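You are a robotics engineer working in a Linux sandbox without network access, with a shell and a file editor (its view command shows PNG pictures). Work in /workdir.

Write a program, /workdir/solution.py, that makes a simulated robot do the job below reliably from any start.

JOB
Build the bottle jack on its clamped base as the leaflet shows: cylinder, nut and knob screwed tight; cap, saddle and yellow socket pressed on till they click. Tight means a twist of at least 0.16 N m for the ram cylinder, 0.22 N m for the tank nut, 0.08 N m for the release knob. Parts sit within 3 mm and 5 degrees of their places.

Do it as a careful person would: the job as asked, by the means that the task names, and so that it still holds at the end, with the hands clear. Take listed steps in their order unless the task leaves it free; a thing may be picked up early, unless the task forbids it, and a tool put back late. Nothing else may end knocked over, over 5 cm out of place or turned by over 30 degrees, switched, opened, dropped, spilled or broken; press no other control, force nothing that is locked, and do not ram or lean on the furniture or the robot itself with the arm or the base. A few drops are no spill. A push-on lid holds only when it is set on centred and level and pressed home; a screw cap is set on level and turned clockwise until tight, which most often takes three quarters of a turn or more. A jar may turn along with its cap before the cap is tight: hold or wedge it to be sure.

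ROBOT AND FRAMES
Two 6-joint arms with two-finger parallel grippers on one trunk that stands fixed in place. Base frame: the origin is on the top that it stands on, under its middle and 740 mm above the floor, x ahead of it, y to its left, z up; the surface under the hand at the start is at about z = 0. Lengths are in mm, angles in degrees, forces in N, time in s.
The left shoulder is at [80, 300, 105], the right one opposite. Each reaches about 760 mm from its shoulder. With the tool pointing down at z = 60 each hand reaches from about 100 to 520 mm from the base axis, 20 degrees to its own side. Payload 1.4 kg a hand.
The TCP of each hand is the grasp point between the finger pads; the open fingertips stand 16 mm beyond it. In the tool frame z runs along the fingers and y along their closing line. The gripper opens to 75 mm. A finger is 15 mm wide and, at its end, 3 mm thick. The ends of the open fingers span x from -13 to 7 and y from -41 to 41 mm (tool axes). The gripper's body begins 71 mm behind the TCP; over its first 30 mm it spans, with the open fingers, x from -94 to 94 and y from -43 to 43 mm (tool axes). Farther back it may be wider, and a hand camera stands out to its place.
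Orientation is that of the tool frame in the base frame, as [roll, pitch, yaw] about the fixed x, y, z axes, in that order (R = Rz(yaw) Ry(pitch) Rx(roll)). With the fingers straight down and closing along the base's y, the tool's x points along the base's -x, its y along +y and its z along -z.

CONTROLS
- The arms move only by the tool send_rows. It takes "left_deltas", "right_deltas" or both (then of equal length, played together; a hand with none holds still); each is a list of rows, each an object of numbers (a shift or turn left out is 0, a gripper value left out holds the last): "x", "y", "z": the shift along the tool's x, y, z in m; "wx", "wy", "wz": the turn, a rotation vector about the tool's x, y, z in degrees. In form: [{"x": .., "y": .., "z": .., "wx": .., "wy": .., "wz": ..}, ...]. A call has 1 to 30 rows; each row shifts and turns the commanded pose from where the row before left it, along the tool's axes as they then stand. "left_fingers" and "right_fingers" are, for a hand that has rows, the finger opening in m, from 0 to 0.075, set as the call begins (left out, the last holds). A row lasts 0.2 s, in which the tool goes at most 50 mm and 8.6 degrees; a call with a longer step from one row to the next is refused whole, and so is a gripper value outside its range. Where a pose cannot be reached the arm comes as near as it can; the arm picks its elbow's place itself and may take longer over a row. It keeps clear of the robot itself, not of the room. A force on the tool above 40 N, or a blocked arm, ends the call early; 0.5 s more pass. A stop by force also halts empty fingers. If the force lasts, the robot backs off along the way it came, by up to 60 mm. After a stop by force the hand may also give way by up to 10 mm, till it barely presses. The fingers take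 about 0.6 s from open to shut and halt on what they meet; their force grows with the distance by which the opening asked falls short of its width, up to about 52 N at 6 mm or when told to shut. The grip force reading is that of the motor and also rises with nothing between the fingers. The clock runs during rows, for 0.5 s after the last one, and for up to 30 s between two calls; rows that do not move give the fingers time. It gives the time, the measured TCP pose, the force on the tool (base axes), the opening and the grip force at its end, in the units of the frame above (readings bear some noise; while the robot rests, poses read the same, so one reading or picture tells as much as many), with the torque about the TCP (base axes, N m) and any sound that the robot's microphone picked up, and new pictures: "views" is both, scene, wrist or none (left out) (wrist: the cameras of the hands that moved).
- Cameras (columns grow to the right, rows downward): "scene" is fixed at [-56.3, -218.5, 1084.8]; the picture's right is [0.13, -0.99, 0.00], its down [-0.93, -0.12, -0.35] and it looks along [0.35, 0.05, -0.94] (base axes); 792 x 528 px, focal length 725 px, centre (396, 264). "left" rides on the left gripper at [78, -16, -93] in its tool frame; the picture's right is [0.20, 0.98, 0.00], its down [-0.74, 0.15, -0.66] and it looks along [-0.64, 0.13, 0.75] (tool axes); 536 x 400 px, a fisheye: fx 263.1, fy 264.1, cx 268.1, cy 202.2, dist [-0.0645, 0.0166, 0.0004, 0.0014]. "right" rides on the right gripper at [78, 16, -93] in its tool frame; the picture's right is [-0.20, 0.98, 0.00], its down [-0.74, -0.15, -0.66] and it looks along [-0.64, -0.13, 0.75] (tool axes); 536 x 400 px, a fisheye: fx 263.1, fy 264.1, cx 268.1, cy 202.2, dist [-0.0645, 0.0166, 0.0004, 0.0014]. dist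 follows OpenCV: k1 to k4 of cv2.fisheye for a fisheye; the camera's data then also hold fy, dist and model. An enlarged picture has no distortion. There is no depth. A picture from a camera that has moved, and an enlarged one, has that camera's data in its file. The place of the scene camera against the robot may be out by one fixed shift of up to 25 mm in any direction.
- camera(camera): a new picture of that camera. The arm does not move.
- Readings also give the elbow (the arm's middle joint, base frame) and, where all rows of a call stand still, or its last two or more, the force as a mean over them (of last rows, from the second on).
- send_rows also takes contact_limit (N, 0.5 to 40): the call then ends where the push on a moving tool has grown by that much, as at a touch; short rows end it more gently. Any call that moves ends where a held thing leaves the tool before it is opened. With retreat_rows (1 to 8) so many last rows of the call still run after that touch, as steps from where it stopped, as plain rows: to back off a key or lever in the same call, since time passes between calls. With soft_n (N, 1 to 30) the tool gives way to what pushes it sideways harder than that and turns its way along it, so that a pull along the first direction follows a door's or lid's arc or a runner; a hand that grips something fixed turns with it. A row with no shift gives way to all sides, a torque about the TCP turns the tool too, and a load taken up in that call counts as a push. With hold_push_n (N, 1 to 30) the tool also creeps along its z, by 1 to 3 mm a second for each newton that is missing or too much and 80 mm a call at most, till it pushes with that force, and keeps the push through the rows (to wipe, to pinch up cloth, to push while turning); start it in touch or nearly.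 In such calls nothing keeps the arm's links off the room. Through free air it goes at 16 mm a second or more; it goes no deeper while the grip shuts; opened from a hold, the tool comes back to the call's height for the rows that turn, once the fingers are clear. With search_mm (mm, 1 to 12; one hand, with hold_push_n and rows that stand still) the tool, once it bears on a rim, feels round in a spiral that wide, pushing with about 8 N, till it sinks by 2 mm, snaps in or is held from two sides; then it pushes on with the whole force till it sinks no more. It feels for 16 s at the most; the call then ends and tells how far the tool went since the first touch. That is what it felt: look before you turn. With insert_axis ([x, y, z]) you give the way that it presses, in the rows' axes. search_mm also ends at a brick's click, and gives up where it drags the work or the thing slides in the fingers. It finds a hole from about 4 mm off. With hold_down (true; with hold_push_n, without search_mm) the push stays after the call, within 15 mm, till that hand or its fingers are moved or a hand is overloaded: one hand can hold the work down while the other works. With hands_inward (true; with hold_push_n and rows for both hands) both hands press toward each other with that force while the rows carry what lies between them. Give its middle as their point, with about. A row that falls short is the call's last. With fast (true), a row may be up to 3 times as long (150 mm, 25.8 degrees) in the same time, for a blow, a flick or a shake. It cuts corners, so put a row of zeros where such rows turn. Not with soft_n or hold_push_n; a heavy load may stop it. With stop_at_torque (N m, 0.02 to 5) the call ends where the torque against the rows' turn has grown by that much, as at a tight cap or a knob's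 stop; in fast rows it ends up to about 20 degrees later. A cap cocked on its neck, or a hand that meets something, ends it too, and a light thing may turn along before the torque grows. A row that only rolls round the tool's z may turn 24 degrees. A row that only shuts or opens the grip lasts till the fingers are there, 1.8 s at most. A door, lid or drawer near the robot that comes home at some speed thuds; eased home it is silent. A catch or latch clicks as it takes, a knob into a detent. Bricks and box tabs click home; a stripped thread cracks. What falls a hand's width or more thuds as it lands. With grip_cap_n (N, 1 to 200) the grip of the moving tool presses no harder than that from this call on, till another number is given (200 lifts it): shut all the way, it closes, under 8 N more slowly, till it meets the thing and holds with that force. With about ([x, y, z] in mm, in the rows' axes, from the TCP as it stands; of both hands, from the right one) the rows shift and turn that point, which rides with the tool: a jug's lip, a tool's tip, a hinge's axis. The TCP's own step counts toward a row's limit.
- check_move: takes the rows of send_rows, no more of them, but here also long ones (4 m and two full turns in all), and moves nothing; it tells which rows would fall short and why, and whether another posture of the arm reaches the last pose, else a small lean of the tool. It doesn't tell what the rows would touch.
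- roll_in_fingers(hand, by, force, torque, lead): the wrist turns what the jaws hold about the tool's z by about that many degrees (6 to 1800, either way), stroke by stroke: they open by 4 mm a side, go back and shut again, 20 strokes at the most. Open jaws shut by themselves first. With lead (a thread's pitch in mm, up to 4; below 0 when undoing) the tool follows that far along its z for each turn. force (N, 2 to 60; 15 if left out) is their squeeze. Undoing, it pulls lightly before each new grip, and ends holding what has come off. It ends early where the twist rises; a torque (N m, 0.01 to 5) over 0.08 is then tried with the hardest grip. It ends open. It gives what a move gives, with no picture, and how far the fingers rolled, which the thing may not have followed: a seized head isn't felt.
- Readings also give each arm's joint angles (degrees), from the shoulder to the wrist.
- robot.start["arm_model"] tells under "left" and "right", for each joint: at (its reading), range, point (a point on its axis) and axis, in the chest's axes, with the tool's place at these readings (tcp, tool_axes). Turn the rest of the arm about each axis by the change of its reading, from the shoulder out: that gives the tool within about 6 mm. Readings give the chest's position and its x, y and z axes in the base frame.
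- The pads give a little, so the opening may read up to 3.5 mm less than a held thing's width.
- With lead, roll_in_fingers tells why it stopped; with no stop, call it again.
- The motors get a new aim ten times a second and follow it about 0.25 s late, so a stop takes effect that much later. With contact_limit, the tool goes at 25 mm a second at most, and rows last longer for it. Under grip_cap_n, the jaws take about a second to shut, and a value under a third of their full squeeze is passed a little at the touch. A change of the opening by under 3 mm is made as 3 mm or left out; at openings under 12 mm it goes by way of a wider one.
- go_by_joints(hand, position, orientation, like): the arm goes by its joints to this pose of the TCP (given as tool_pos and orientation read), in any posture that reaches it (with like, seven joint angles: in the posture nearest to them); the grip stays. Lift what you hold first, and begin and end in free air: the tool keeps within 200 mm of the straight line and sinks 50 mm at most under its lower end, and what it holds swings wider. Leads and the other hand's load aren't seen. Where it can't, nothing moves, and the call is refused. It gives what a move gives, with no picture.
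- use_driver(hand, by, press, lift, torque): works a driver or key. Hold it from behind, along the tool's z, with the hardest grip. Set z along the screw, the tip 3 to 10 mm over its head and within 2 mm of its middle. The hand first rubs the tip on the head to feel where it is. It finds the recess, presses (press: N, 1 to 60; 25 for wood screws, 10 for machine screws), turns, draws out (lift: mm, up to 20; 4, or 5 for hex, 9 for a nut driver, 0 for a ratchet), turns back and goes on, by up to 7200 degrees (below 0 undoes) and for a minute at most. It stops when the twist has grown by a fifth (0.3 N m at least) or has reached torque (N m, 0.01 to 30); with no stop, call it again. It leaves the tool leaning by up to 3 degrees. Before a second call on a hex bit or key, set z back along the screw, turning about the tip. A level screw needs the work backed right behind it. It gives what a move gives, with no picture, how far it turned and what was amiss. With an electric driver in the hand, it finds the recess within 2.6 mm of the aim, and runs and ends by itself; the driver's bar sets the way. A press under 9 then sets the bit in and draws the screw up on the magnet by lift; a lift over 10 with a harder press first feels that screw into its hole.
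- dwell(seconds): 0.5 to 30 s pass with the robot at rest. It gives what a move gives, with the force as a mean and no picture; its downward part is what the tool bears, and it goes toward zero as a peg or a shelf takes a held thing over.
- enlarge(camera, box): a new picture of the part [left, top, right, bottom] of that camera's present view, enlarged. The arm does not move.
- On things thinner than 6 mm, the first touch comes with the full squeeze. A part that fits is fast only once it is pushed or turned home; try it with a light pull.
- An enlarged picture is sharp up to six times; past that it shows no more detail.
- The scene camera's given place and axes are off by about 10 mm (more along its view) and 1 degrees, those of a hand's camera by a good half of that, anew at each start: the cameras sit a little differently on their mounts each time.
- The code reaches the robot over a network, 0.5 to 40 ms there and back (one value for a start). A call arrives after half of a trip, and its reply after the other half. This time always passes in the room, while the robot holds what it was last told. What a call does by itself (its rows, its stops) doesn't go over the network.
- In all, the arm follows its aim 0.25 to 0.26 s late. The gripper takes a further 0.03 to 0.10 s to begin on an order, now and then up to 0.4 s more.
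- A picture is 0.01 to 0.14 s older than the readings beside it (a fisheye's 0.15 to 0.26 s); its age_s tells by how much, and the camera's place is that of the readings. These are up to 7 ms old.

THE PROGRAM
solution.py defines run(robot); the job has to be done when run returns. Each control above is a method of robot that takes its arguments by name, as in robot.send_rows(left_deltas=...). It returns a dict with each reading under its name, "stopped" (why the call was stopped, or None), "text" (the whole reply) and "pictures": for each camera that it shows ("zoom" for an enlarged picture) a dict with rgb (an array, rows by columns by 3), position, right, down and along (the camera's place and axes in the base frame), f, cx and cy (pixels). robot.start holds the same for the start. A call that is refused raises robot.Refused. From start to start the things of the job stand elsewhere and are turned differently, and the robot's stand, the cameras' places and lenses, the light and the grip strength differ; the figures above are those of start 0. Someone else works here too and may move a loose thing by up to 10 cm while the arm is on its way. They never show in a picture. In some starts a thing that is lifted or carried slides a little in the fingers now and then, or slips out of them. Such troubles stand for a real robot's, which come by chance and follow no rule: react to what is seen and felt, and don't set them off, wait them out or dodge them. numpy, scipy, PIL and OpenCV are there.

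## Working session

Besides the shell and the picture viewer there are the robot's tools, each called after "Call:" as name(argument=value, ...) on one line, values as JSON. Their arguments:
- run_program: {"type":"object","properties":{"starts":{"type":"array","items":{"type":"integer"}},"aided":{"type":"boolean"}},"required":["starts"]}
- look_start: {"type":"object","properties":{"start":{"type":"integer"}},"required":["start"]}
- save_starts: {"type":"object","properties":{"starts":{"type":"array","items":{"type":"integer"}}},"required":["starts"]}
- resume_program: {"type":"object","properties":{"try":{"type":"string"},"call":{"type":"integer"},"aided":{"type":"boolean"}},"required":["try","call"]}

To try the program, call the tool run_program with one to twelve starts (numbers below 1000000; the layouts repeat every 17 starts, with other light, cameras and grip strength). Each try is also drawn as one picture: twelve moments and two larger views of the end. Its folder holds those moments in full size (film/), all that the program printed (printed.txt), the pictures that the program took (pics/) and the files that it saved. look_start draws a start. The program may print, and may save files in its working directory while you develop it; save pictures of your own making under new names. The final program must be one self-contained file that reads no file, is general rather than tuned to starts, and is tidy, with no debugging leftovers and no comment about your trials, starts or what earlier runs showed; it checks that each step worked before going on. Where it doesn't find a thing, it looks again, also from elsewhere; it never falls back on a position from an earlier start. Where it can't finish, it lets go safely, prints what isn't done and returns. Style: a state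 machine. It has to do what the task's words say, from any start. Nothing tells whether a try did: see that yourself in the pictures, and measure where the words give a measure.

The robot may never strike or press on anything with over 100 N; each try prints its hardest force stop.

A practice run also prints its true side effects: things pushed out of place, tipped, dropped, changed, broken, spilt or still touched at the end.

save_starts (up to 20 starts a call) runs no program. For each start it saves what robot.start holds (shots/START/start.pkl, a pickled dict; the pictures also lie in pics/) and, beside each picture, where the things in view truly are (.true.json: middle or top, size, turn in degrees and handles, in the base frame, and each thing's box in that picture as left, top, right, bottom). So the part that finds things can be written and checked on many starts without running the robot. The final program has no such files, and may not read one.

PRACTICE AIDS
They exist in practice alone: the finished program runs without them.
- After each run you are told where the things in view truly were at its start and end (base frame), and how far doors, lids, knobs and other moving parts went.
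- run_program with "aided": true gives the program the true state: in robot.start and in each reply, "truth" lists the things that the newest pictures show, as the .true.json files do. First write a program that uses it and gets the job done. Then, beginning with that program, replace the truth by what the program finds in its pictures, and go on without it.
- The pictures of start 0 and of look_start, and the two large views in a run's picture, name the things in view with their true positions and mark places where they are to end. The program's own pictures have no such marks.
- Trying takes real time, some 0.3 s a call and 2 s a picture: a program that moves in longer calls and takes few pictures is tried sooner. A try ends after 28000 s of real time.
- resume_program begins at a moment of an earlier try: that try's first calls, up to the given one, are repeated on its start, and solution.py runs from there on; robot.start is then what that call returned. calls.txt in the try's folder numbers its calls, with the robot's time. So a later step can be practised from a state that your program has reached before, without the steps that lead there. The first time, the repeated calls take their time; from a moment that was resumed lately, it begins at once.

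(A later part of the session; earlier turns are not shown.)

```bash
cd /workdir; cat src/i_plan* src/k_work*
```

```text
# ---------------------------------------------------------------------------
# The parts, in the leaflet's order, and how to get each to its seat
# ---------------------------------------------------------------------------

@dataclasses.dataclass(frozen=True)
class Part:
    seat: tuple          # its foot in the jack's frame, when home
    width: float         # across the grip
    band: tuple          # the heights between which it can be gripped
    heights: tuple       # where to grip it
    squeeze: float       # N
    mass: float          # kg
    clear: float         # it is free of the jack this far over the seat,
    fine: float          # the close fit begins here,
    stop: float = 0.0    # and here it meets its thread or its catch
    onto: str = "jack"   # the thing that centres it
    over: str = ""       # the loose part that it covers
    clicks: bool = False
    pitch: float = 0.0
    torque: float = 0.0  # N m that count as tight
    lean: float = 20.0   # the favoured lean of the tool
    yaws: int = 24       # like grips around its axis


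PARTS = {
    "knob": Part((50, -40, 22), 23.7, (22.5, 32), (27,), 35, 0.04, 12, 12, 7.5, pitch=1.25, torque=0.08, lean=10),
    "cap": Part((50, 34, 24), 18, (1, 13.4), (8, 10.5), 35, 0.01, 8, 8, 1.5, clicks=True, lean=10),
    "seal": Part((0, 0, 18), 58, (0, 3.4), (1.8,), 14, 0.01, 9, 9, lean=0),
    "cylinder": Part((0, 0, 18), 32, (10, 101), (70, 85), 55, 0.25, 9, 8.6, 4.5, pitch=1.5, torque=0.16),
    "ram": Part((0, 0, 18), 24, (2, 132.5), (125, 75), 50, 0.42, 112, 112, onto="cylinder", lean=30),
    "tank": Part((0, 0, 22), 56, (5, 99), (65, 80), 35, 0.25, 139, 4.6, over="seal", lean=30),
    "nut": Part((0, 0, 122), 44, (10.5, 22.5), (17.5, 19), 45, 0.15, 39, 20.5, 4.5, "ram", "tank", pitch=1.5, torque=0.22, yaws=6),
    "saddle": Part((0, 0, 152), 30, (0.5, 15), (8,), 50, 0.07, 8, 8, 1.5, "ram", clicks=True),
    "plunger": Part((92, -2, 24), 12, (39, 58), (50,), 35, 0.05, 36, 36),
    "socket": Part((92, 5, 74), 19, (22.3, 22.3), (22.3,), 50, 0.05, 10, 10, 6.5, over="plunger", clicks=True, lean=10, yaws=1),
}
FINGERS_DOWN = np.diag([-1.0, 1.0, -1.0])
HOVER = 14.0
IMPOSSIBLE = -1000.0
GripLine = collections.namedtuple("GripLine", "frame width contact leans handicap")
Grasps = collections.namedtuple("Grasps", "poses worth widths ways")


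def jaw_opening(name, width, gap=5.0):
    return min(75.0, width + 2 * gap + 6 * (name == "nut"))


def grip_lines(name, makeshift):
    """The sides from which a part can be gripped; the origin of each frame is the point to grip."""
    part, shape, leans = PARTS[name], SHAPES[name], range(-170, 186, 5 if makeshift else 10)
    if name == "socket":
        tube, mouth = np.linspace((0, -31, 22.3), (0, 31, 22.3), 80), np.linspace((-9, 0, 22.3), (9, 0, 22.3), 80)
        return ([GripLine(pose((0, y, 22.3)) @ spin(yaw), part.width, tube, leans, 0) for y in (2, 10) for yaw in (90, -90)]
                + [GripLine(spin(yaw) @ pose((-4, 0, 22.3)), 64, mouth, leans, 1) for yaw in (0, 180)])
    lines = [GripLine(pose(height * EZ), part.width, np.outer(np.linspace(*part.band, 80), EZ), leans, 0) for height in part.heights]
    if makeshift and name == "nut":
        lines.append(GripLine(pose(5 * EZ) @ spin(30), 56, np.linspace(0.3 * EZ, 9.6 * EZ, 80), leans, 2))
    if makeshift and name in ("cap", "saddle", "plunger"):
        face = shape.middle + np.linspace(-EX, EX, 80) * (shape.high[0] - 1.5)
        lines += [GripLine(pose(shape.middle, rot(EY * 90)) @ spin(yaw), shape.high[2], face, (0,), 1) for yaw in (90, -90)]
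    return lines


@functools.lru_cache(maxsize=None)
def grasps(name, makeshift):
    """Tool poses in the part's frame, the worth and width of each, and its three ways out (shifts in the tool's axes).

    The makeshift set is finer and has grips with the very fingertips, for parts that lie awkwardly.
    """
    part, shape, found = PARTS[name], SHAPES[name], []
    depths = (9.5, 13.5) if name == "seal" else (0,) if name in ("cylinder", "tank") else (0, 4, 8, 10.5)
    if makeshift:
        depths = {"seal": (9.5, 13.5, 14.4), "cylinder": (0, 6), "tank": (0, 6), "plunger": (4, 10.5, 12, 13.4)}.get(name, (2, 7, 10.5, 12.5))
    for frame, width, contact, leans, handicap in grip_lines(name, makeshift):
        length = norm(contact[-1] - contact[0])
        hand, shut = hand_spheres(width + 6), np.vstack([hand_spheres(0), hand_spheres(width / 2)])
        for lean, depth in itertools.product(leans, depths):
            G = frame @ pose(R=rot(EY * -lean) @ FINGERS_DOWN) @ pose(-depth * EZ)
            x, _, z = apply(inv(G), contact).T
            pad = length * np.mean((z < 16) & (z > -14) & (x < 6) & (x > 0.886 * z - 20))
            if (shape.distance(apply(G, hand[:, :3]), 45) - hand[:, 3] < 2 + 2 * (hand[:, 2] < -60)).any():
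                continue
            ways = []
            for way in WAYS_OUT:
                reaches = np.arange(10, 125, 5)
                gaps = (shape.distance(apply(G, shut[:, :3] + reaches[:, None, None] * way), 55) - shut[:, 3]).min(1)
                hits = (shape.distance(apply(G, hand[:, :3] + reaches[:, None, None] * way), 45) - hand[:, 3]).min() < 0
                ways.append(way * reaches[np.argmax(gaps > 12)] if gaps.max() > 12 and not hits else np.full(3, np.nan))
            worth = 3 * min(pad / min(length, 18), 1) - 3 - abs(lean - part.lean) / 40 - depth / 30 - 2 * (depth > 12 and name == "seal")
            found.append((G, worth - handicap, width, ways))
    return Grasps(*(np.array(column) for column in zip(*found)))


def raised(T, height):
    T = np.array(T)
    T[..., 2, 3] += height
    return T


def backed_off(T, way):
    T = np.array(T)
    T[..., :3, 3] += (T[..., :3, :3] @ way[..., None])[..., 0]
    return T


class Site:
    """A pose of a part, and how well each grasp of each hand can take or leave it there."""

    def __init__(self, cell, name, grips, T, lift, seat=False, taken=False):
        self.cell, self.name, self.grips, self.T, self.lift, self.seat, self.taken = cell, name, grips, T, lift, seat, taken
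        self.rest = self       # where the part is once it has been let go here
        self.screwing = seat and PARTS[name].pitch > 0
        yaws = 24 if self.screwing else PARTS[name].yaws
        self.turns = np.array([spin(360 * k / yaws) for k in range(yaws)])
        G, _, widths, ways = grips
        self.tools = tools = T @ self.turns @ G[:, None]
        hand = hand_spheres(widths.min())
        low = (tools[..., 2, :] @ np.c_[hand[:, :3], np.ones(len(hand))].T - hand[:, 3]).min(2)
        steep = (tools[..., 2, 2] < (-0.68 if seat and PARTS[name].clicks else -0.15)) & (low > -2 * (name == "seal"))
        self.merit, self.checked = np.full((2, *tools.shape[:2], 3), IMPOSSIBLE), False
        for merit, arm in zip(self.merit, cell.arms.values()):
            g, k = np.nonzero(steep)
            reach = arm.margin(tools[g, k]) > 2
            g, k = g[reach], k[reach]
            margin = np.min([arm.margin(raised(tools[g, k], height)) for height in (0, lift)], 0)
            overhang = np.linalg.norm(tools[g, k, :2, 3] - apply(T, SHAPES[name].middle)[:2], axis=1)
            strain = np.abs(arm.joints(tools[g, k])[:, 4:]) @ (1 / 150, 1 / 300) + np.maximum(overhang * PARTS[name].mass - 5, 0)
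            strain += seat * 9 * np.maximum(tools[g, k, 2, 2] + 0.7, 0)
            for tried in cell.tried:
                strain += (np.abs(tools[g, k] - tried)[:, :3] < (0.3, 0.3, 0.3, 30)).all((1, 2))
            for w in range(3):
                least = np.minimum(margin, arm.margin(backed_off(tools[g, k], ways[g, w])) + 1)
                merit[g, k, w] = np.where(least > 2, np.minimum(least - 8, 0) / 5 - strain - 0.4 * w, IMPOSSIBLE)
        self.sum_up()

    def room(self, arm, tools, pending):
        """The clearance of the pending grasps, with the jaws open and shut; a little of it is left within the robot's berth."""
        gaps, widths = np.full(pending.shape, -1.0), self.grips.widths
        for width in set(widths):
            these, shut = pending & (widths == width)[:, None], hand_spheres(width)
            if these.any():
                spheres = np.vstack([hand_spheres(jaw_opening(self.name, width, 4)), shut[shut[:, 2] > -5]])
                to_robot, to_things = arm.gaps(tools[these], spheres, [self.name], parked=True)
                gaps[these] = np.minimum(np.maximum(to_robot - arm.berth, (to_robot + 5) / 20), to_things)
        return gaps

    def check_room(self):
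        """Take into account what stands around."""
        lowest = 2 + 6 * self.seat if self.name == "seal" else -3 * (self.seat and PARTS[self.name].clicks)
        for merit, arm in zip(self.merit, self.cell.arms.values()):
            room = self.room(arm, raised(self.tools, lowest), merit.max(2) > IMPOSSIBLE)
            room = np.minimum(room, self.room(arm, raised(self.tools, self.lift), room > 0))
            pending = room > 0
            for w in range(3):
                gaps = np.where(pending & (merit[..., w] > IMPOSSIBLE), room, -1)
                for share in (0.45, 1):
                    tools = backed_off(self.tools, share * self.grips.ways[:, None, w])
                    gaps = np.minimum(gaps, self.room(arm, tools, gaps > 0))
                merit[..., w] = np.where(gaps > 0, merit[..., w] - 6 / (np.abs(gaps) + 1.5), IMPOSSIBLE)
                pending &= gaps < np.minimum(room, 6)
        self.checked = True
        self.sum_up()

    def sum_up(self):
        self.total = self.merit.max(3)
        if self.screwing:
            free = np.cumprod([np.roll(self.total > -4, k, axis=2) for k in range(1, 9)], 0)
            self.sweep = 15 * free.sum(0)
            self.total = np.where(self.sweep >= 60, self.total + (self.sweep - 120) / 40, IMPOSSIBLE)
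            if self.taken:
                self.total[..., np.arange(24) % (24 // PARTS[self.name].yaws) > 0] = IMPOSSIBLE
        self.worth = self.total.max(2)

    def rule_out(self, hold):
        alike = (np.abs(self.tools - hold.tool())[..., :3, :] < (0.01, 0.01, 0.01, 2)).all((2, 3))
        self.merit[HANDS.index(hold.arm.hand), alike] = IMPOSSIBLE
        self.sum_up()

    def hold(self, hand, g):
        """The best way for a hand to use a grasp here."""
        G, _, widths, ways = self.grips
        k = self.total[hand, g].argmax()
        return Hold(self.cell.arms[HANDS[hand]], self.T, self.turns[k] @ G[g], widths[g],
                    ways[g, self.merit[hand, g, k].argmax()], self.lift, self.sweep[hand, g, k] if self.screwing else 0)


@dataclasses.dataclass
class Hold:
    arm: Arm
    part: np.ndarray    # the part's pose
    grasp: np.ndarray   # the tool in the part's frame
    width: float
    way: np.ndarray     # the way out of it
    lift: float
    sweep: float        # degrees that the tool can turn clockwise from here

    def tool(self):
        return self.part @ self.grasp

    def opening(self, name):
        """How wide to open the jaws on the way in: amply, unless something stands close by."""
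        way = np.array([backed_off(self.tool(), self.way * share) for share in (0, 0.2, 0.45, 1)])
        return max((jaw_opening(name, self.width, gap) for gap in (4, 6, 8)), key=lambda opening: opening / 8 + min(
            self.arm.gaps(way, hand_spheres(opening), [name])[1].min(), 3))


def best_chain(sites):
    """The best chain of legs from the first site to the last, each leg a pair of holds; and its worth."""
    grasp_worth = sites[0].grips.worth
    while True:
        taking = np.array([site.rest.worth + grasp_worth for site in sites]).reshape(len(sites), -1)
        leaving = np.array([site.worth - (site.rest is not site) for site in sites]).reshape(len(sites), -1)
        legs = np.array([(leaving + row).max(1) for row in taking]) - 3
        chains, totals = [[0, k] for k in range(len(sites))], legs[0]
        for _ in range(2):
            longer = totals[:, None] + legs
            chains = [chains[via] + [k] if longer[via, k] > totals[k] else chains[k]
                      for k, via in enumerate(longer.argmax(0))]
            totals = np.maximum(totals, longer.max(0))
        if totals[-1] < IMPOSSIBLE / 2:
            return [], IMPOSSIBLE
        pairs = list(zip(chains[-1], chains[-1][1:]))
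        unchecked = [site for a, b in pairs for site in (sites[a].rest, sites[b]) if not site.checked]
        if unchecked:
            unchecked[0].check_room()
            continue
        choices = [divmod(int((taking[a] + leaving[b]).argmax()), len(grasp_worth)) for a, b in pairs]
        holds = [(sites[a].rest.hold(*choice), sites[b].hold(*choice)) for (a, b), choice in zip(pairs, choices)]
        first = holds[0][0]
        if first.arm.is_allowed(first.tool(), first.opening(sites[0].name)):
            return holds, totals[-1] + 3
        sites[0].rule_out(first)


def free_spots(cell, name, count):
    """Points on the table, among the things but well clear of them, at which a part can be put down."""
    feet = np.array(list(ARM_FOOT.values()))
    planes = ConvexHull(np.vstack([feet] + [T[:3, 3] for T in cell.things.values()])[:, :2]).equations
    spots = TABLE_GRID[(TABLE_GRID[:, :2] @ planes[:, :2].T + planes[:, 2]).max(1) < 0]
    gaps = np.min([sphere_gaps(spots, 0, MAST), FOOT_PLATES.distance(spots, 200)]
                  + [shape.distance(apply(inv(T), spots), 200) for other, (shape, T, _) in cell.obstacles().items()
                     if other != name], 0)
    hands = (np.abs(cdist(spots, feet) - 365) < 155).sum(1)
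    merit = np.minimum(gaps - SHAPES[name].radius - 55, 0) / 10 + (0, 4, 4.4) @ np.eye(3)[:, hands] + cell.chance.random(len(spots))
    return spots[np.argsort(-merit)[:count]] * (1, 1, 0)


def steady_tilts(name):
    return [tilt for tilt in (0, *TILTS.get(name, ())) if tilt < 180 and (name, tilt) != ("knob", 0)]


def spare_sites(cell, name, makeshift):
    """Sites on the table at which a part can be put down and taken anew."""
    ways = [(tilt, tilt) for tilt in steady_tilts(name)[:None if makeshift else 1]] + [*SETTLES.get(name, {}).items()] * makeshift
    for k, spot in enumerate(free_spots(cell, name, 15)):
        tilts, turn = ways[k % len(ways)], cell.chance.uniform(0, 360)
        site, *rest = (Site(cell, name, grasps(name, makeshift), shifted(laid(name, tilt, turn), spot), 15)
                       for tilt in dict.fromkeys(tilts))
        site.rest = rest[0] if rest else site
        yield site


def plan_legs(cell, name, makeshift):
    """The legs that bring a part to its seat, by way of the table if no one grip serves at both ends; and their worth."""
    part, T, grips = PARTS[name], cell.things[name], grasps(name, makeshift)
    seat = Site(cell, name, grips, cell.rig.jack() @ pose(part.seat), part.clear + HOVER, seat=True)
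    off = (inv(seat.T) @ T)[:3, 3]
    lift = 28 if name in ("ram", "plunger") else 15
    if norm(off[:2]) < 5 and off[2] < part.clear:
        lift = seat.lift - off[2]
        if part.pitch and off[2] < part.stop + 1:
            return best_chain([Site(cell, name, grips, T, 0, seat=True, taken=True)] * 2)
    flip = pose(2 * SHAPES[name].middle, rot(EY * 180))
    sources = [Site(cell, name, grips, U, lift) for U in [T] + [T @ flip] * (name in EITHER_WAY and tilt_of(T) > 45)]
    spares = []
    while True:
        legs, worth = max((best_chain([source, *spares, seat]) for source in sources), key=lambda plan: plan[1])
        log("PLAN", name, worth, [(a.arm.hand, round(angle_between(a.grasp[:3, 2], -EZ)), a.grasp[2, 3].round(), b.part[:3, 3].round().tolist(), round(tilt_of(b.part)), b.sweep) for a, b in legs], makeshift)  # dev
        stuck = all(source.worth.max() == IMPOSSIBLE for source in sources)
        if stuck or len(spares) >= 45 + 45 * makeshift or worth > -7 - len(spares) / 3:
            return legs, worth
        spares += spare_sites(cell, name, makeshift)


def plan_aside(cell, arm):
    """A hold in which the part that a hand has can be put on the table, whatever its grip."""
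    name, grasp = arm.held, inv(arm.grip)
    level = 90 - heading(grasp[:3, 1])
    rolls = (0,) if name == "socket" else (level, level + 180)
    places = np.array([shifted(laid(name, tilt, turn), spot) @ spin(roll) for spot in free_spots(cell, name, 12)
                       for tilt in (*steady_tilts(name), *SETTLES.get(name, ())) for turn in range(0, 360, 30) for roll in rolls])
    margins = np.minimum(arm.margin(places @ grasp), arm.margin(raised(places @ grasp, 20)))
    places, margins = places[margins > 2], margins[margins > 2]
    if not len(places):
        raise Setback(f"there is no place for the {name}")
    gaps = arm.clearance(places @ grasp, hand_spheres(jaw_opening(name, arm.width)))
    best = (np.minimum(gaps, 0) + np.minimum(gaps, 10) / 10 + np.minimum(margins, 10) / 10 + 2 * places[:, 2, 2]).argmax()
    return Hold(arm, raised(places[best], max(-gaps[best], 0)), grasp, arm.width, np.zeros(3), 20, 0)


# ---------------------------------------------------------------------------
# Handling: take a part, set it on its seat, fasten it, let go
# ---------------------------------------------------------------------------

def close_on(arm, name):
    """Shut the fingers on a part; if they meet its wider foot, try again a little higher."""
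    part = PARTS[name]
    for _ in range(4):
        width = arm.jaws(0, part.squeeze)
        arm.forget_lag(1)
        if arm.grips(name):
            return
        arm.jaws(jaw_opening(name, arm.width))
        if width < arm.width:
            break
        arm.settle(raised(arm.tool(), 1.5), 0.6)
    raise Setback(f"the fingers did not close on the {name}")


def take(cell, name, hold):
    """Look at a part from close by and grip it."""
    arm, level = hold.arm, is_level(name, hold.part)
    arm.other().park()
    arm.width = hold.width
    arm.jaws(hold.opening(name))
    arm.travel(backed_off(hold.tool(), hold.way))
    for share, doubt in ((0.4, 5.0), (0.0, 1.5)):
        seen = cell.sight(arm.hand, name, hold.part, resting(doubt) + spreads(0, 0, 1.5, 2, 2, 0) * (not level))
        if seen is None:
            raise Setback(f"the {name} is not where it was")
        hold.part = cell.things[name] = seen
        if share:
            arm.settle(backed_off(hold.tool(), hold.way), tolerance=4, tries=2)
        arm.line(backed_off(hold.tool(), hold.way * share + unit(hold.way) * 2), step=8 if share else 3.5, lead=0.5)
    arm.settle(hold.tool())
    close_on(arm, name)
    seen = cell.sight(arm.hand, name, hold.part, spreads(1, 1, 0.3, 0.7, 0.7, 3))
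    arm.held, arm.grip = name, inv(arm.tool()) @ (hold.part if seen is None else seen)
    del cell.things[name]


def lift(cell, arm, height):
    """Take over the held part's weight and draw it straight up."""
    start = arm.tool()
    arm.load = PARTS[arm.held].mass
    arm.press(start, 0)
    for level in [*np.linspace(0, height + 6, 6 if height > 20 else 2)[1:], height + 6, height + 6]:
        if (arm.tool() - start)[2, 3] < height:
            arm.nudge(raised(start, level), arm.grip[:3, 3])
    watch_grip(cell, arm, 1.5)


def watch_grip(cell, arm, doubt):
    """Make sure that the hand still has its part, and measure how far that has slid."""
    if not arm.grips(arm.held):
        raise Setback(f"the {arm.held} has left the fingers")
    if not cell.sight_held(arm, doubt, doubt):
        cell.sight_held(arm, 5, 8)


def find_seat(cell, camera, name):
    """The part's seat as a camera sees it from where it is."""
    part = PARTS[name]
    jack = cell.sight_jack(camera)
    jack = cell.rig.jack() if jack is None else jack
    seat = jack @ pose(part.seat)
    if part.onto != "jack":
        under = jack @ pose(PARTS[part.onto].seat)
        seen = cell.sight(camera, part.onto, under, spreads(0.5, 0.5, 0.3, 0.2, 0.2, 0.1))
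        top = SHAPES[part.onto].high * EZ
        off = np.zeros(3) if seen is None else (apply(seen, top) - apply(under, top)) * (1, 1, 0)
        seat = shifted(seat, off * (norm(off) < 4))
    return seat


def find_on_seat(cell, name, camera=None):
    """Look for a part at its seat, from one side after another; gives how far it is off at each sighting."""
    part, eyes = PARTS[name], []
    cell.things.setdefault(name, cell.rig.jack() @ pose(part.seat))
    for _ in range(3):
        if eyes or camera is None:
            camera = cell.look_at(apply(cell.things[name], SHAPES[name].middle), (220, 280, 350), (45, 57, 68), name, eyes)
        eyes.append(cell.eye(camera))
        jack = cell.sight_jack(camera)
        seat = (cell.rig.jack() if jack is None else jack) @ pose(part.seat)
        seen = cell.sight(camera, name, raised(seat, part.stop / 2), spreads(0.7, 0.7, 4, 2, 2, 12))
        if seen is not None:
            cell.things[name] = cell.rig.jack() @ pose(part.seat) @ inv(seat) @ seen
            log("CHECK", name, twist_between(seat, seen))  # dev
            yield twist_between(seat, seen)


def sits_right(name, off):
    """Whether a part is home, as far as the eye can tell. A catch that has taken leaves it no other place."""
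    if PARTS[name].clicks:
        return norm(off[:3]) < 5 and norm(off[3:6 if name == "socket" else 5]) < 7
    return norm(off[:3] * (0.75, 0.75, 1)) < 2.3 and norm(off[3:5]) < 4


def tool_over(arm, seat, height):
    """The tool pose that puts the held part straight over its seat, at about the tool's present heading."""
    lying = inv(seat) @ arm.tool() @ arm.grip
    turn = 0.0 if arm.held == "socket" else heading(lying[:3, 0])
    return seat @ pose(height * EZ) @ spin(turn) @ inv(arm.grip)


def height_over(arm, seat):
    return (inv(seat) @ arm.tool() @ arm.grip)[2, 3]


def lower(arm, seat, height, step):
    """Bring the held part down its seat's axis, correcting its course at each step."""
    while True:
        now = height_over(arm, seat)
        arm.nudge(tool_over(arm, seat, max(height, now - step)), arm.grip[:3, 3])
        if now - step <= height:
            return


def steer_in(cell, arm, seat, fine):
    """Guide the held part into the mouth of its fit, a millimetre at a time."""
    for _ in range(24):
        off = (inv(seat) @ arm.tool() @ arm.grip)[:3, 3]
        if off[2] < fine - 3 or arm.push() > 3.5:
            break
        astray = norm(off[:2]) > 0.6 and fine < off[2] < fine + 2.5
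        arm.nudge(tool_over(arm, seat, off[2] - 1.3 * (not astray)), arm.grip[:3, 3])
    log("entered", off, (inv(cell.rig.jack()) @ seat)[:3, 3])  # dev


def sink(arm, seat):
    """Let the held part down along whatever guides it, till it rests."""
    for _ in range(40):
        height = height_over(arm, seat)
        if arm.push() > FRICTION or height < -8:
            return
        arm.line(raised(arm.tool(), -np.clip(height / 3, 2, 10)), 6, lead=np.array([0.8, 0.8, 1, 1, 1, 1]))


def wiggle(arm, seat, radius):
    """Rub the held part round on the rim that it rests on, so that it finds its fit."""
    middle = tool_over(arm, seat, height_over(arm, seat))
    angles = np.linspace(0, 4 * math.pi, 25)
    radii = radius * np.minimum(1.4 * np.sin(angles / 4), 1)
    aims = [arm.aim_for(shifted(middle, (r * math.cos(a), r * math.sin(a), 0)), 2.5) for a, r in zip(angles, radii)]
    arm.send(glide(arm.aim, aims[0], 6) + aims[1:])
    arm.press(tool_over(arm, seat, height_over(arm, seat)), 0)


def set_on(cell, name, hold):
    """Carry the held part over its seat and let it down into it; gives the seat as seen."""
    arm, part = hold.arm, PARTS[name]
    arm.travel(raised(hold.tool(), hold.lift))
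    watch_grip(cell, arm, 2.5)
    seat = find_seat(cell, arm.hand, name)
    ends = np.array([tool_over(arm, seat, height) for height in (8 * (name == "seal"), part.clear + 8)])
    if arm.margin(ends).min() < -1 or arm.clearance(ends, hand_spheres(arm.width)).min() < -1.5:
        raise Setback(f"the {name} has slid too far in the fingers")
    lower(arm, seat, part.clear + 8, 10)
    lower(arm, seat, (part.fine if part.onto == "jack" else part.clear) + 5, 20)
    watch_grip(cell, arm, 0.7)
    seat = find_seat(cell, arm.hand, name)
    if height_over(arm, seat) > part.fine + 9:
        lower(arm, seat, part.fine + 5, 7)
    steer_in(cell, arm, seat, part.fine)
    for radius in (2, 3, 4, 5.5, 7, 4, None) if name == "ram" else (2, 3, 4, 3, None):
        sink(arm, seat)
        cell.sight_held(arm, 1, 1)
        tips = -apply(inv(arm.grip), 16 * EZ)[2] * (name == "seal")
        log("stalled", (inv(seat) @ arm.tool() @ arm.grip)[:3, 3], tips)  # dev
        if height_over(arm, seat) < max(part.stop, tips) + max(2, part.fine / 12):
            return seat
        if radius:
            wiggle(arm, seat, radius)
    raise Setback(f"the {name} does not go onto its seat")


def set_down(cell, hold):
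    """Carry the held part to a free place on the table and leave it there."""
    arm = hold.arm
    arm.travel(raised(hold.tool(), hold.lift))
    watch_grip(cell, arm, 2.5)
    for height in (12, 7, 4, *np.arange(2.5, -12, -1.5)):
        arm.nudge(raised(tool_over(arm, hold.part, 0), height), arm.grip[:3, 3])
        if height < 5 and arm.push() > 4:
            break
    let_go(cell, arm)


def screw(arm, seat, sweep, free):
    """Turn the held part clockwise, stroke by stroke, till it has twice taken well over its torque.

    After the first `free` degrees it goes in short steps, and the torque is read after each.
    """
    name, part = arm.held, PARTS[arm.held]
    sweep -= sweep % (360 // part.yaws)
    arm.load, height = 0.0, height_over(arm, seat)
    height = max(height, part.stop if height > part.stop - 2 else 0)
    home, tight = tool_over(arm, seat, 0), 0

    def turned(angles):
        return [seat @ spin(-a) @ inv(seat) @ raised(home, max(height - part.pitch * a / 360, 0)) for a in angles]

    for _ in range(int((part.stop / part.pitch + 3) * 360 / sweep)):
        angle = 0
        while angle < sweep and tight < 2:
            angles = steps(angle, min(max(free, angle + (7.5 if tight else 15)), sweep), 6)
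            aims = [arm.aim_for(T, 2.5) for T in turned(angles)]
            arm.send(glide(arm.aim, aims[0], 6) * int(angle == 0) + aims[1:], rest=0)
            angle = angles[-1]
            tight += arm.twist() > part.torque + 0.05 and arm.twist(5) > part.torque + 0.11
        log("stroke", height, height_over(arm, seat), arm.twist(), angle, free)  # dev
        arm.relax()
        arm.jaws(jaw_opening(name, arm.width))
        height, free = height - part.pitch * angle / 360, free - angle
        aims = [arm.aim_for(raised(T, 0.5)) for T in turned(steps(angle, 0, 7.5))]
        arm.send(glide(arm.aim, aims[1], 6) + aims[2:], rest=1)
        if tight == 2:
            return
        arm.settle(turned([0])[0], 1.4, 3)
        close_on(arm, name)
    raise Setback(f"the {name} does not get tight")


def steps(start, end, step):
    return np.linspace(start, end, math.ceil(abs(end - start) / step) + 1)


def click(cell, arm, seat):
    """Press the held part straight down, harder and harder, till it is heard to snap on."""
    for force in range(6, 33, 2):
        if cell.clicked:
            return
        arm.press(tool_over(arm, seat, height_over(arm, seat)), force)
    raise Setback(f"the {arm.held} does not click")


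def let_go(cell, arm):
    """Leave the held part where it rests, and draw the hand back."""
    name = arm.held
    arm.load = 0.0
    arm.relax()
    cell.things[name] = arm.tool() @ arm.grip
    arm.jaws(jaw_opening(name, arm.width))
    arm.held = None
    arm.withdraw()
```

```bash
cd /workdir; cat src/l_job* src/z_run* src/e_models*
```

```text
# ---------------------------------------------------------------------------
# The state machine. Each state does its step and names the next one; a step
# that does not work out raises a Setback, which leads to `recover`.
# ---------------------------------------------------------------------------

PATIENCE = 12      # setbacks or fresh starts for one part


@contextlib.contextmanager
def excused():
    """Report a setback and go on."""
    try:
        yield
    except Setback as why:
        print(why)


class Job:
    def __init__(self, robot):
        self.cell = Cell(robot)
        self.finder = Finder(self.cell)
        self.name, self.legs, self.seat, self.tight, self.failed = None, [], None, False, None
        self.setbacks, self.starts = collections.Counter(), collections.Counter()

    def run(self, state):
        while state is not None:
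            log("STATE", state.__name__, self.name)  # dev
            try:
                state = state()
            except (Setback, np.linalg.LinAlgError) as why:
                print(f"{state.__name__}: {why}")
                log("SETBACK", state.__name__, why)  # dev
                self.failed = self.failed if state == self.recover else state
                self.setbacks[self.name] += 1
                state = self.recover if self.setbacks[self.name] < PATIENCE else self.finish

    def park(self):
        for arm in self.cell.arms.values():
            arm.park()

    def wake(self):
        for arm in self.cell.arms.values():
            arm.rise(300)
        self.park()
        return self.find_jack

    def find_jack(self):
        if "jack" not in self.cell.things and not self.finder.search(380 * EX, 330, 10):
            raise Setback("the jack's base is not to be seen")
        self.cell.sight_jack("scene")
        return self.calibrate

    def calibrate(self):
        for arm in self.cell.arms.values():
            if not self.cell.calibrate(arm):
                raise Setback(f"the {arm.hand} hand's camera does not see the jack's base")
        return self.survey

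    def survey(self):
        self.park()
        self.finder.search(self.cell.rig.jack()[:3, 3], 380, 14)
        self.cell.absent = set(self.cell.missing())
        return self.next_part

    def next_part(self):
        self.name = next((name for name in PARTS if name not in self.cell.built), None)
        self.legs, self.tight, self.cell.clicked, self.cell.tried = [], False, False, []
        snapshot(self.cell, str(self.name))  # dev
        return self.locate if self.name else self.finish

    def from_seat(self, T):
        """How far a pose lies beside and above the seat of the part in hand."""
        x, y, z = apply(inv(self.cell.rig.jack()), T[:3, 3]) - PARTS[self.name].seat
        return math.hypot(x, y), z

    def locate(self):
        cell, name = self.cell, self.name
        self.starts[name] += 1
        if self.starts[name] > PATIENCE:
            return self.finish
        cell.absent.discard(name)
        self.finder.recheck(cell.shoot("scene", np.vstack([around(T[:3, 3], 90) for T in cell.things.values()])))
        return self.plan if not cell.missing() and self.finder.locate(name) else self.seek

    def seek(self):
        """Look for what has been moved or dropped: first near its last place, then all over."""
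        cell, finder = self.cell, self.finder
        for name in cell.missing():
            if name in cell.missing() and name in finder.last_seen:
                finder.search(finder.last_seen[name][:3, 3] * (1, 1, 0), 140, 5)
        if self.name in cell.missing():
            finder.search(cell.rig.jack()[:3, 3], 420, 10)
        for name in set(cell.missing()) - {self.name}:
            cell.things[name] = finder.last_seen[name]
        if self.name in cell.missing():
            self.setbacks[self.name] += 2
            finder.refuted.clear()
            raise Setback(f"the {self.name} is not to be seen")
        return self.locate

    def plan(self):
        self.legs, worth = plan_legs(self.cell, self.name, makeshift=False)
        if worth < -10:
            self.legs, _ = max((self.legs, worth), plan_legs(self.cell, self.name, makeshift=True), key=lambda plan: plan[1])
        if not self.legs:
            raise Setback(f"no hand can get at the {self.name}")
        self.cell.tried += [hold.tool() for hold in self.legs[0]]
        return self.take

    def take(self):
        cell, hold = self.cell, self.legs[0][0]
        take(cell, self.name, hold)
        self.tight = False
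        self.finder.refuted.clear()
        if hold.sweep:
            self.seat = find_seat(cell, hold.arm.hand, self.name)
            return self.fasten
        lift(cell, hold.arm, hold.lift)
        return self.carry

    def carry(self):
        hold = self.legs[0][1]
        if self.legs[1:]:
            set_down(self.cell, hold)
            return self.locate
        self.cell.clicked = False
        self.seat = set_on(self.cell, self.name, hold)
        return self.fasten

    def fasten(self):
        part, (taken, hold) = PARTS[self.name], self.legs[0]
        if part.pitch:
            screw(hold.arm, self.seat, hold.sweep, 0 if taken.sweep else 360 * part.stop / part.pitch - 180)
            self.tight = True
        elif part.clicks:
            click(self.cell, hold.arm, self.seat)
        let_go(self.cell, hold.arm)
        return self.check

    def check(self):
        """See that the part sits right. If it does not, or is not fastened yet, it is taken again."""
        cell, name, seen = self.cell, self.name, False
        fastened = self.tight if PARTS[name].pitch else cell.clicked or not PARTS[name].clicks
        for off in find_on_seat(cell, name, self.legs[0][1].arm.hand if self.legs else None):
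            seen = True
            if not fastened:
                break
            if sits_right(name, off):
                cell.built.append(name)
                return self.next_part
        self.starts[name] += 1
        if seen:
            return self.plan if self.starts[name] <= PATIENCE else self.finish
        self.finder.strike(name)
        return self.locate

    def recover(self):
        """Free the hands, whatever has happened, and take the step up again."""
        cell, name = self.cell, self.name
        cell.call("dwell", seconds=1)
        if name is None:
            return self.failed
        for arm in cell.arms.values():
            if arm.held and not arm.grips(name):
                self.finder.last_seen[name], self.finder.empty_holders[name] = arm.tool() @ arm.grip, 2
                arm.held, arm.load = None, 0.0
            elif arm.held and self.failed == self.fasten and PARTS[name].pitch:
                let_go(cell, arm)
            elif arm.held:
                beside, above = self.from_seat(arm.tool() @ arm.grip)
                if beside < 20 and above < PARTS[name].clear + 6:
                    lift(cell, arm, PARTS[name].clear + 6 - above)
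                return self.carry if self.setbacks[name] % 2 else self.put_aside
            if arm.room() < 12:
                arm.jaws(max(arm.value("gripper_width"), jaw_opening(name, arm.width)))
                arm.withdraw()
        last = cell.things.get(name, self.finder.last_seen.get(name))
        if last is not None and self.from_seat(last)[0] < 40:
            return self.check
        if self.failed == self.take and self.setbacks[name] % 2 == 0:
            self.finder.strike(name)
        return self.locate

    def put_aside(self):
        set_down(self.cell, plan_aside(self.cell, self.legs[0][1].arm))
        return self.review

    def review(self):
        """A part that will not go on may be held up by a loose one that has left its seat."""
        under = PARTS[self.name].over
        if not under or any(sits_right(under, off) for off in find_on_seat(self.cell, under)):
            return self.locate
        self.cell.built.remove(under)
        return self.next_part

    def finish(self):
        """Leave nothing in the hands, get them clear, and say what is left to do."""
        cell = self.cell
        for arm in cell.arms.values():
            with excused():
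                if arm.held and self.from_seat(arm.tool() @ arm.grip)[0] > 20:
                    self.put_aside()
            with excused():
                if arm.held:
                    sink(arm, np.eye(4))
            with excused():
                if arm.held:
                    let_go(cell, arm)
            with excused():
                arm.park()
        left = [name for name in PARTS if name not in cell.built]
        print("Not done: " + ", ".join(left) if left else "The jack is built.")


def run(robot):
    job = Job(robot)
    job.run(job.wake)
# ---------------------------------------------------------------------------
# The things of the job. A part's origin is the middle of its foot, z is its
# axis. The jack's origin is on the table under the ram, x toward the pump.
# ---------------------------------------------------------------------------

Z_TO_X = np.array([[0, 0, 1.0], [1, 0, 0], [0, 1, 0]])
Z_TO_Y = rot(EX * -90)


def jack_shape():
    arc = 5.73 * np.array([(math.cos(a), math.sin(a)) for a in np.linspace(0, math.pi, 7)])
    solids = [
        prism(rounded(-41.6, 113.6, -57.6, 49.6, 13.5), 2.3, 16.6, smooth=True),
        Hull(prism(rounded(-40, 112, -56, 48, 12), 10, 18).corners),
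        Round(18.2, 26.6, 24.25, bore=16.43),
        Round(18.2, 33.75, 9.8, bore=4.12, at=(50, -40)),
        Round(18.2, 23.9, 10, at=(50, 34)),
        Round(23.9, 30.65, 5.71, at=(50, 34)),
        Round(30.65, 32, 5.71, 4.34, at=(50, 34)),
        Round(18.2, 59.7, 10.94, bore=6.06, at=(92, -2)),
        prism(np.vstack([arc + (0, 78.35), (0, 23.8) - arc]), -2.8, 2.8, smooth=True, frame=pose((92, 28, 0), Z_TO_X)),
    ]
    for x, heel in ((-52, -67), (124, 139)):
        solids += [prism(hexagon(12.93, (x, -34), 30), 25.25, 30.4), box(x - 19.3, x + 19.3, -43.3, -24.6, 18.2, 25),
                   Hull(box(heel - 4, heel + 4, -43, -25, 0, 18).corners)]
    return Shape(*solids)


@functools.lru_cache(maxsize=32)
def hand_shape(opening):
    """The fingers and the gripper's body in the tool frame."""
    solids = [Hull(box(-94, 5, -43, 43, -83, -60).corners), Hull(box(-73, -15, -29, 29, -200, -83).corners)]
    knee = [(6, 0.57, -11.75), (-30.4, 0.59, -11.75), (6, 7.7, -11.75), (-30.4, 7.7, -11.75)]
    tip = [(5.7, 0, 16), (-5.8, 0, 16), (5.7, 2.9, 16), (-5.8, 2.9, 16)]
    root = [(6.2, 0, -40), (-64, 0, -40), (6.2, 19.26, -40), (-64, 19.26, -40)]
    heel = [(x, y, z) for x in (6, -93) for y in (0, 24) for z in (-50, -65)]
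    for side in (1, -1):
        for corners, lines in ((knee + tip, [(1, 5), (2, 6), (3, 7), (4, 5), (4, 6), (6, 7)]),
                               (knee + root, [(2, 6)]), (root + heel, [])):
            solids.append(Hull((np.array(corners) + (0, opening / 2, 0)) * (1, side, 1), lines))
    return Shape(*solids)


def mouth(r, z, at):
    """The rim of a hole in a top face."""
    return Round(z - 0.01, z, r, at=at)


SHAPES = {
    "jack": jack_shape(),
    "knob": Shape(Round(0.5, 11.5, 3.97), Round(11.5, 14.55, 7.05), Round(14.55, 22.25, 4.5),
                  Round(22.25, 32, 11.85), Round(32, 33, 11.85, 11.05), plain=3),
    "cap": Shape(Round(0, 7.8, 9, bore=6), Round(7.8, 13.46, 9), Round(13.46, 15, 9, 7.5)),
    "seal": Shape(Round(0.2, 3.25, 29, bore=24.9)),
    "cylinder": Shape(Round(0, 7.6, 16, bore=12.47), Round(7.6, 102.2, 16, bore=12.47),
                      Round(102.2, 111.2, 16, bore=12.47), Round(111.2, 112, 16, 15.5, bore=12.47)),
    "ram": Shape(Round(0, 1.2, 10.9, 12), Round(1.2, 7, 12), Round(7, 132.8, 12), Round(132.8, 134, 12, 10.9),
                 Round(134, 140.8, 6.95), Round(140.8, 142, 6.95, 5.75), glossy=True),
    "tank": Shape(Round(0.15, 99.85, 28, bore=24.92)),
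    "nut": Shape(Round(0.3, 9.6, 28, bore=16.4), prism(hexagon(43.5), 9.6, 22.7, bore=12.87)),
    "saddle": Shape(Round(0, 7.85, 15, bore=7.3), Round(7.85, 15, 15)),
    "plunger": Shape(Round(0, 1.5, 4.5, 5.95), Round(1.5, 58.5, 5.95), Round(58.5, 60, 5.95, 4.5), glossy=True),
    "socket": Shape(Round(-32, 32, 9.55, bore=7.5, frame=pose((0, 0, 22.3), Z_TO_Y)), box(-9.1, -6.4, -14, 31.9, 0, 9.9),
                    box(6.4, 9.1, -14, 31.9, 0, 9.9), box(-9.1, 9.1, -14, 31.9, 9.9, 13.1)),
    "rack": Shape(box(-32, 32, -93, 93, 0, 26), mouth(7, 26, (0, -65)), mouth(13, 26, (0, -7)), mouth(16.8, 26, (0, 59))),
    "rest": Shape(box(-40, 40, -36, 36, 0, 4), box(-40, 40, -16, -8, 4, 12), box(-40, 40, 8, 16, 4, 12)),
    "stand": Shape(box(-45, 45, -32, 32, 0, 6), box(-45, -5, -32, 32, 6, 22), box(14, 38, -32, 32, 6, 12),
                   mouth(4.4, 22, (-25, 0))),
    "leaflet": Shape(Hull([(-210, -94, 6), (210, -94, 6), (210, 56, 264), (-210, 56, 264), (-210, 100, 0), (210, 100, 0),
                           (-210, -94, 0), (210, -94, 0)], [(0, 1), (1, 2), (2, 3), (3, 0)])),
}
COLOURS = {"jack": "red", "leaflet": "any", "rack": "tan", "rest": "pale", "stand": "tan", "ram": "steel",
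           "plunger": "steel", "seal": "white", "tank": "red", "socket": "yellow", "nut": "black",
           "cylinder": "steel", "saddle": "black", "cap": "black", "knob": "tan"}
TILTS = {"knob": (68, 180), "cap": (90, 180), "cylinder": (90,), "ram": (90,), "tank": (90,), "nut": (115, 180),
         "saddle": (90, 180), "plunger": (90,), "socket": (90, -90)}
# Tilts at which a part can be put down, and those at which it then comes to rest.
SETTLES = {"knob": {100: 68}, "cap": {20: 0, 105: 90}, "saddle": {25: 0, 102: 90}, "nut": {32: 0, 95: 115},
           "socket": {14: 0, -14: 0}}
BLIND_BORES = {"cap": 6.0, "saddle": 7.3}
EITHER_WAY = ("seal", "tank", "plunger")
HOLDERS = {"ram": ("rack", (0, -7, 6)), "plunger": ("rack", (0, -65, 6)), "seal": ("rest", (0, 0, 12))}


def laid(name, tilt, turn):
    """A thing's pose on the table, with its middle over the origin."""
    shape, R = SHAPES[name], rot(EZ * turn) @ rot(EY * tilt) @ rot(EZ * 30 * (name == "nut"))
    low = (shape.rows[shape.rows[:, 6] == 0, :3] @ R[2]).min() if tilt else 0.0
    return pose(-R @ shape.middle * (1, 1, 0) - low * EZ, R)


@functools.lru_cache(maxsize=None)
def rest_poses(name):
    """The ways in which a thing can stand or lie on the table; the upright ones first."""
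    alike = {"jack": 360, "stand": 360, "socket": 360, "rack": 360, "rest": 180, "nut": 60}.get(name, 1)
    return [laid(name, tilt, turn) for tilt in (0, *TILTS.get(name, ()))
            for turn in range(0, 360 if tilt % 180 else alike, 12)]
```

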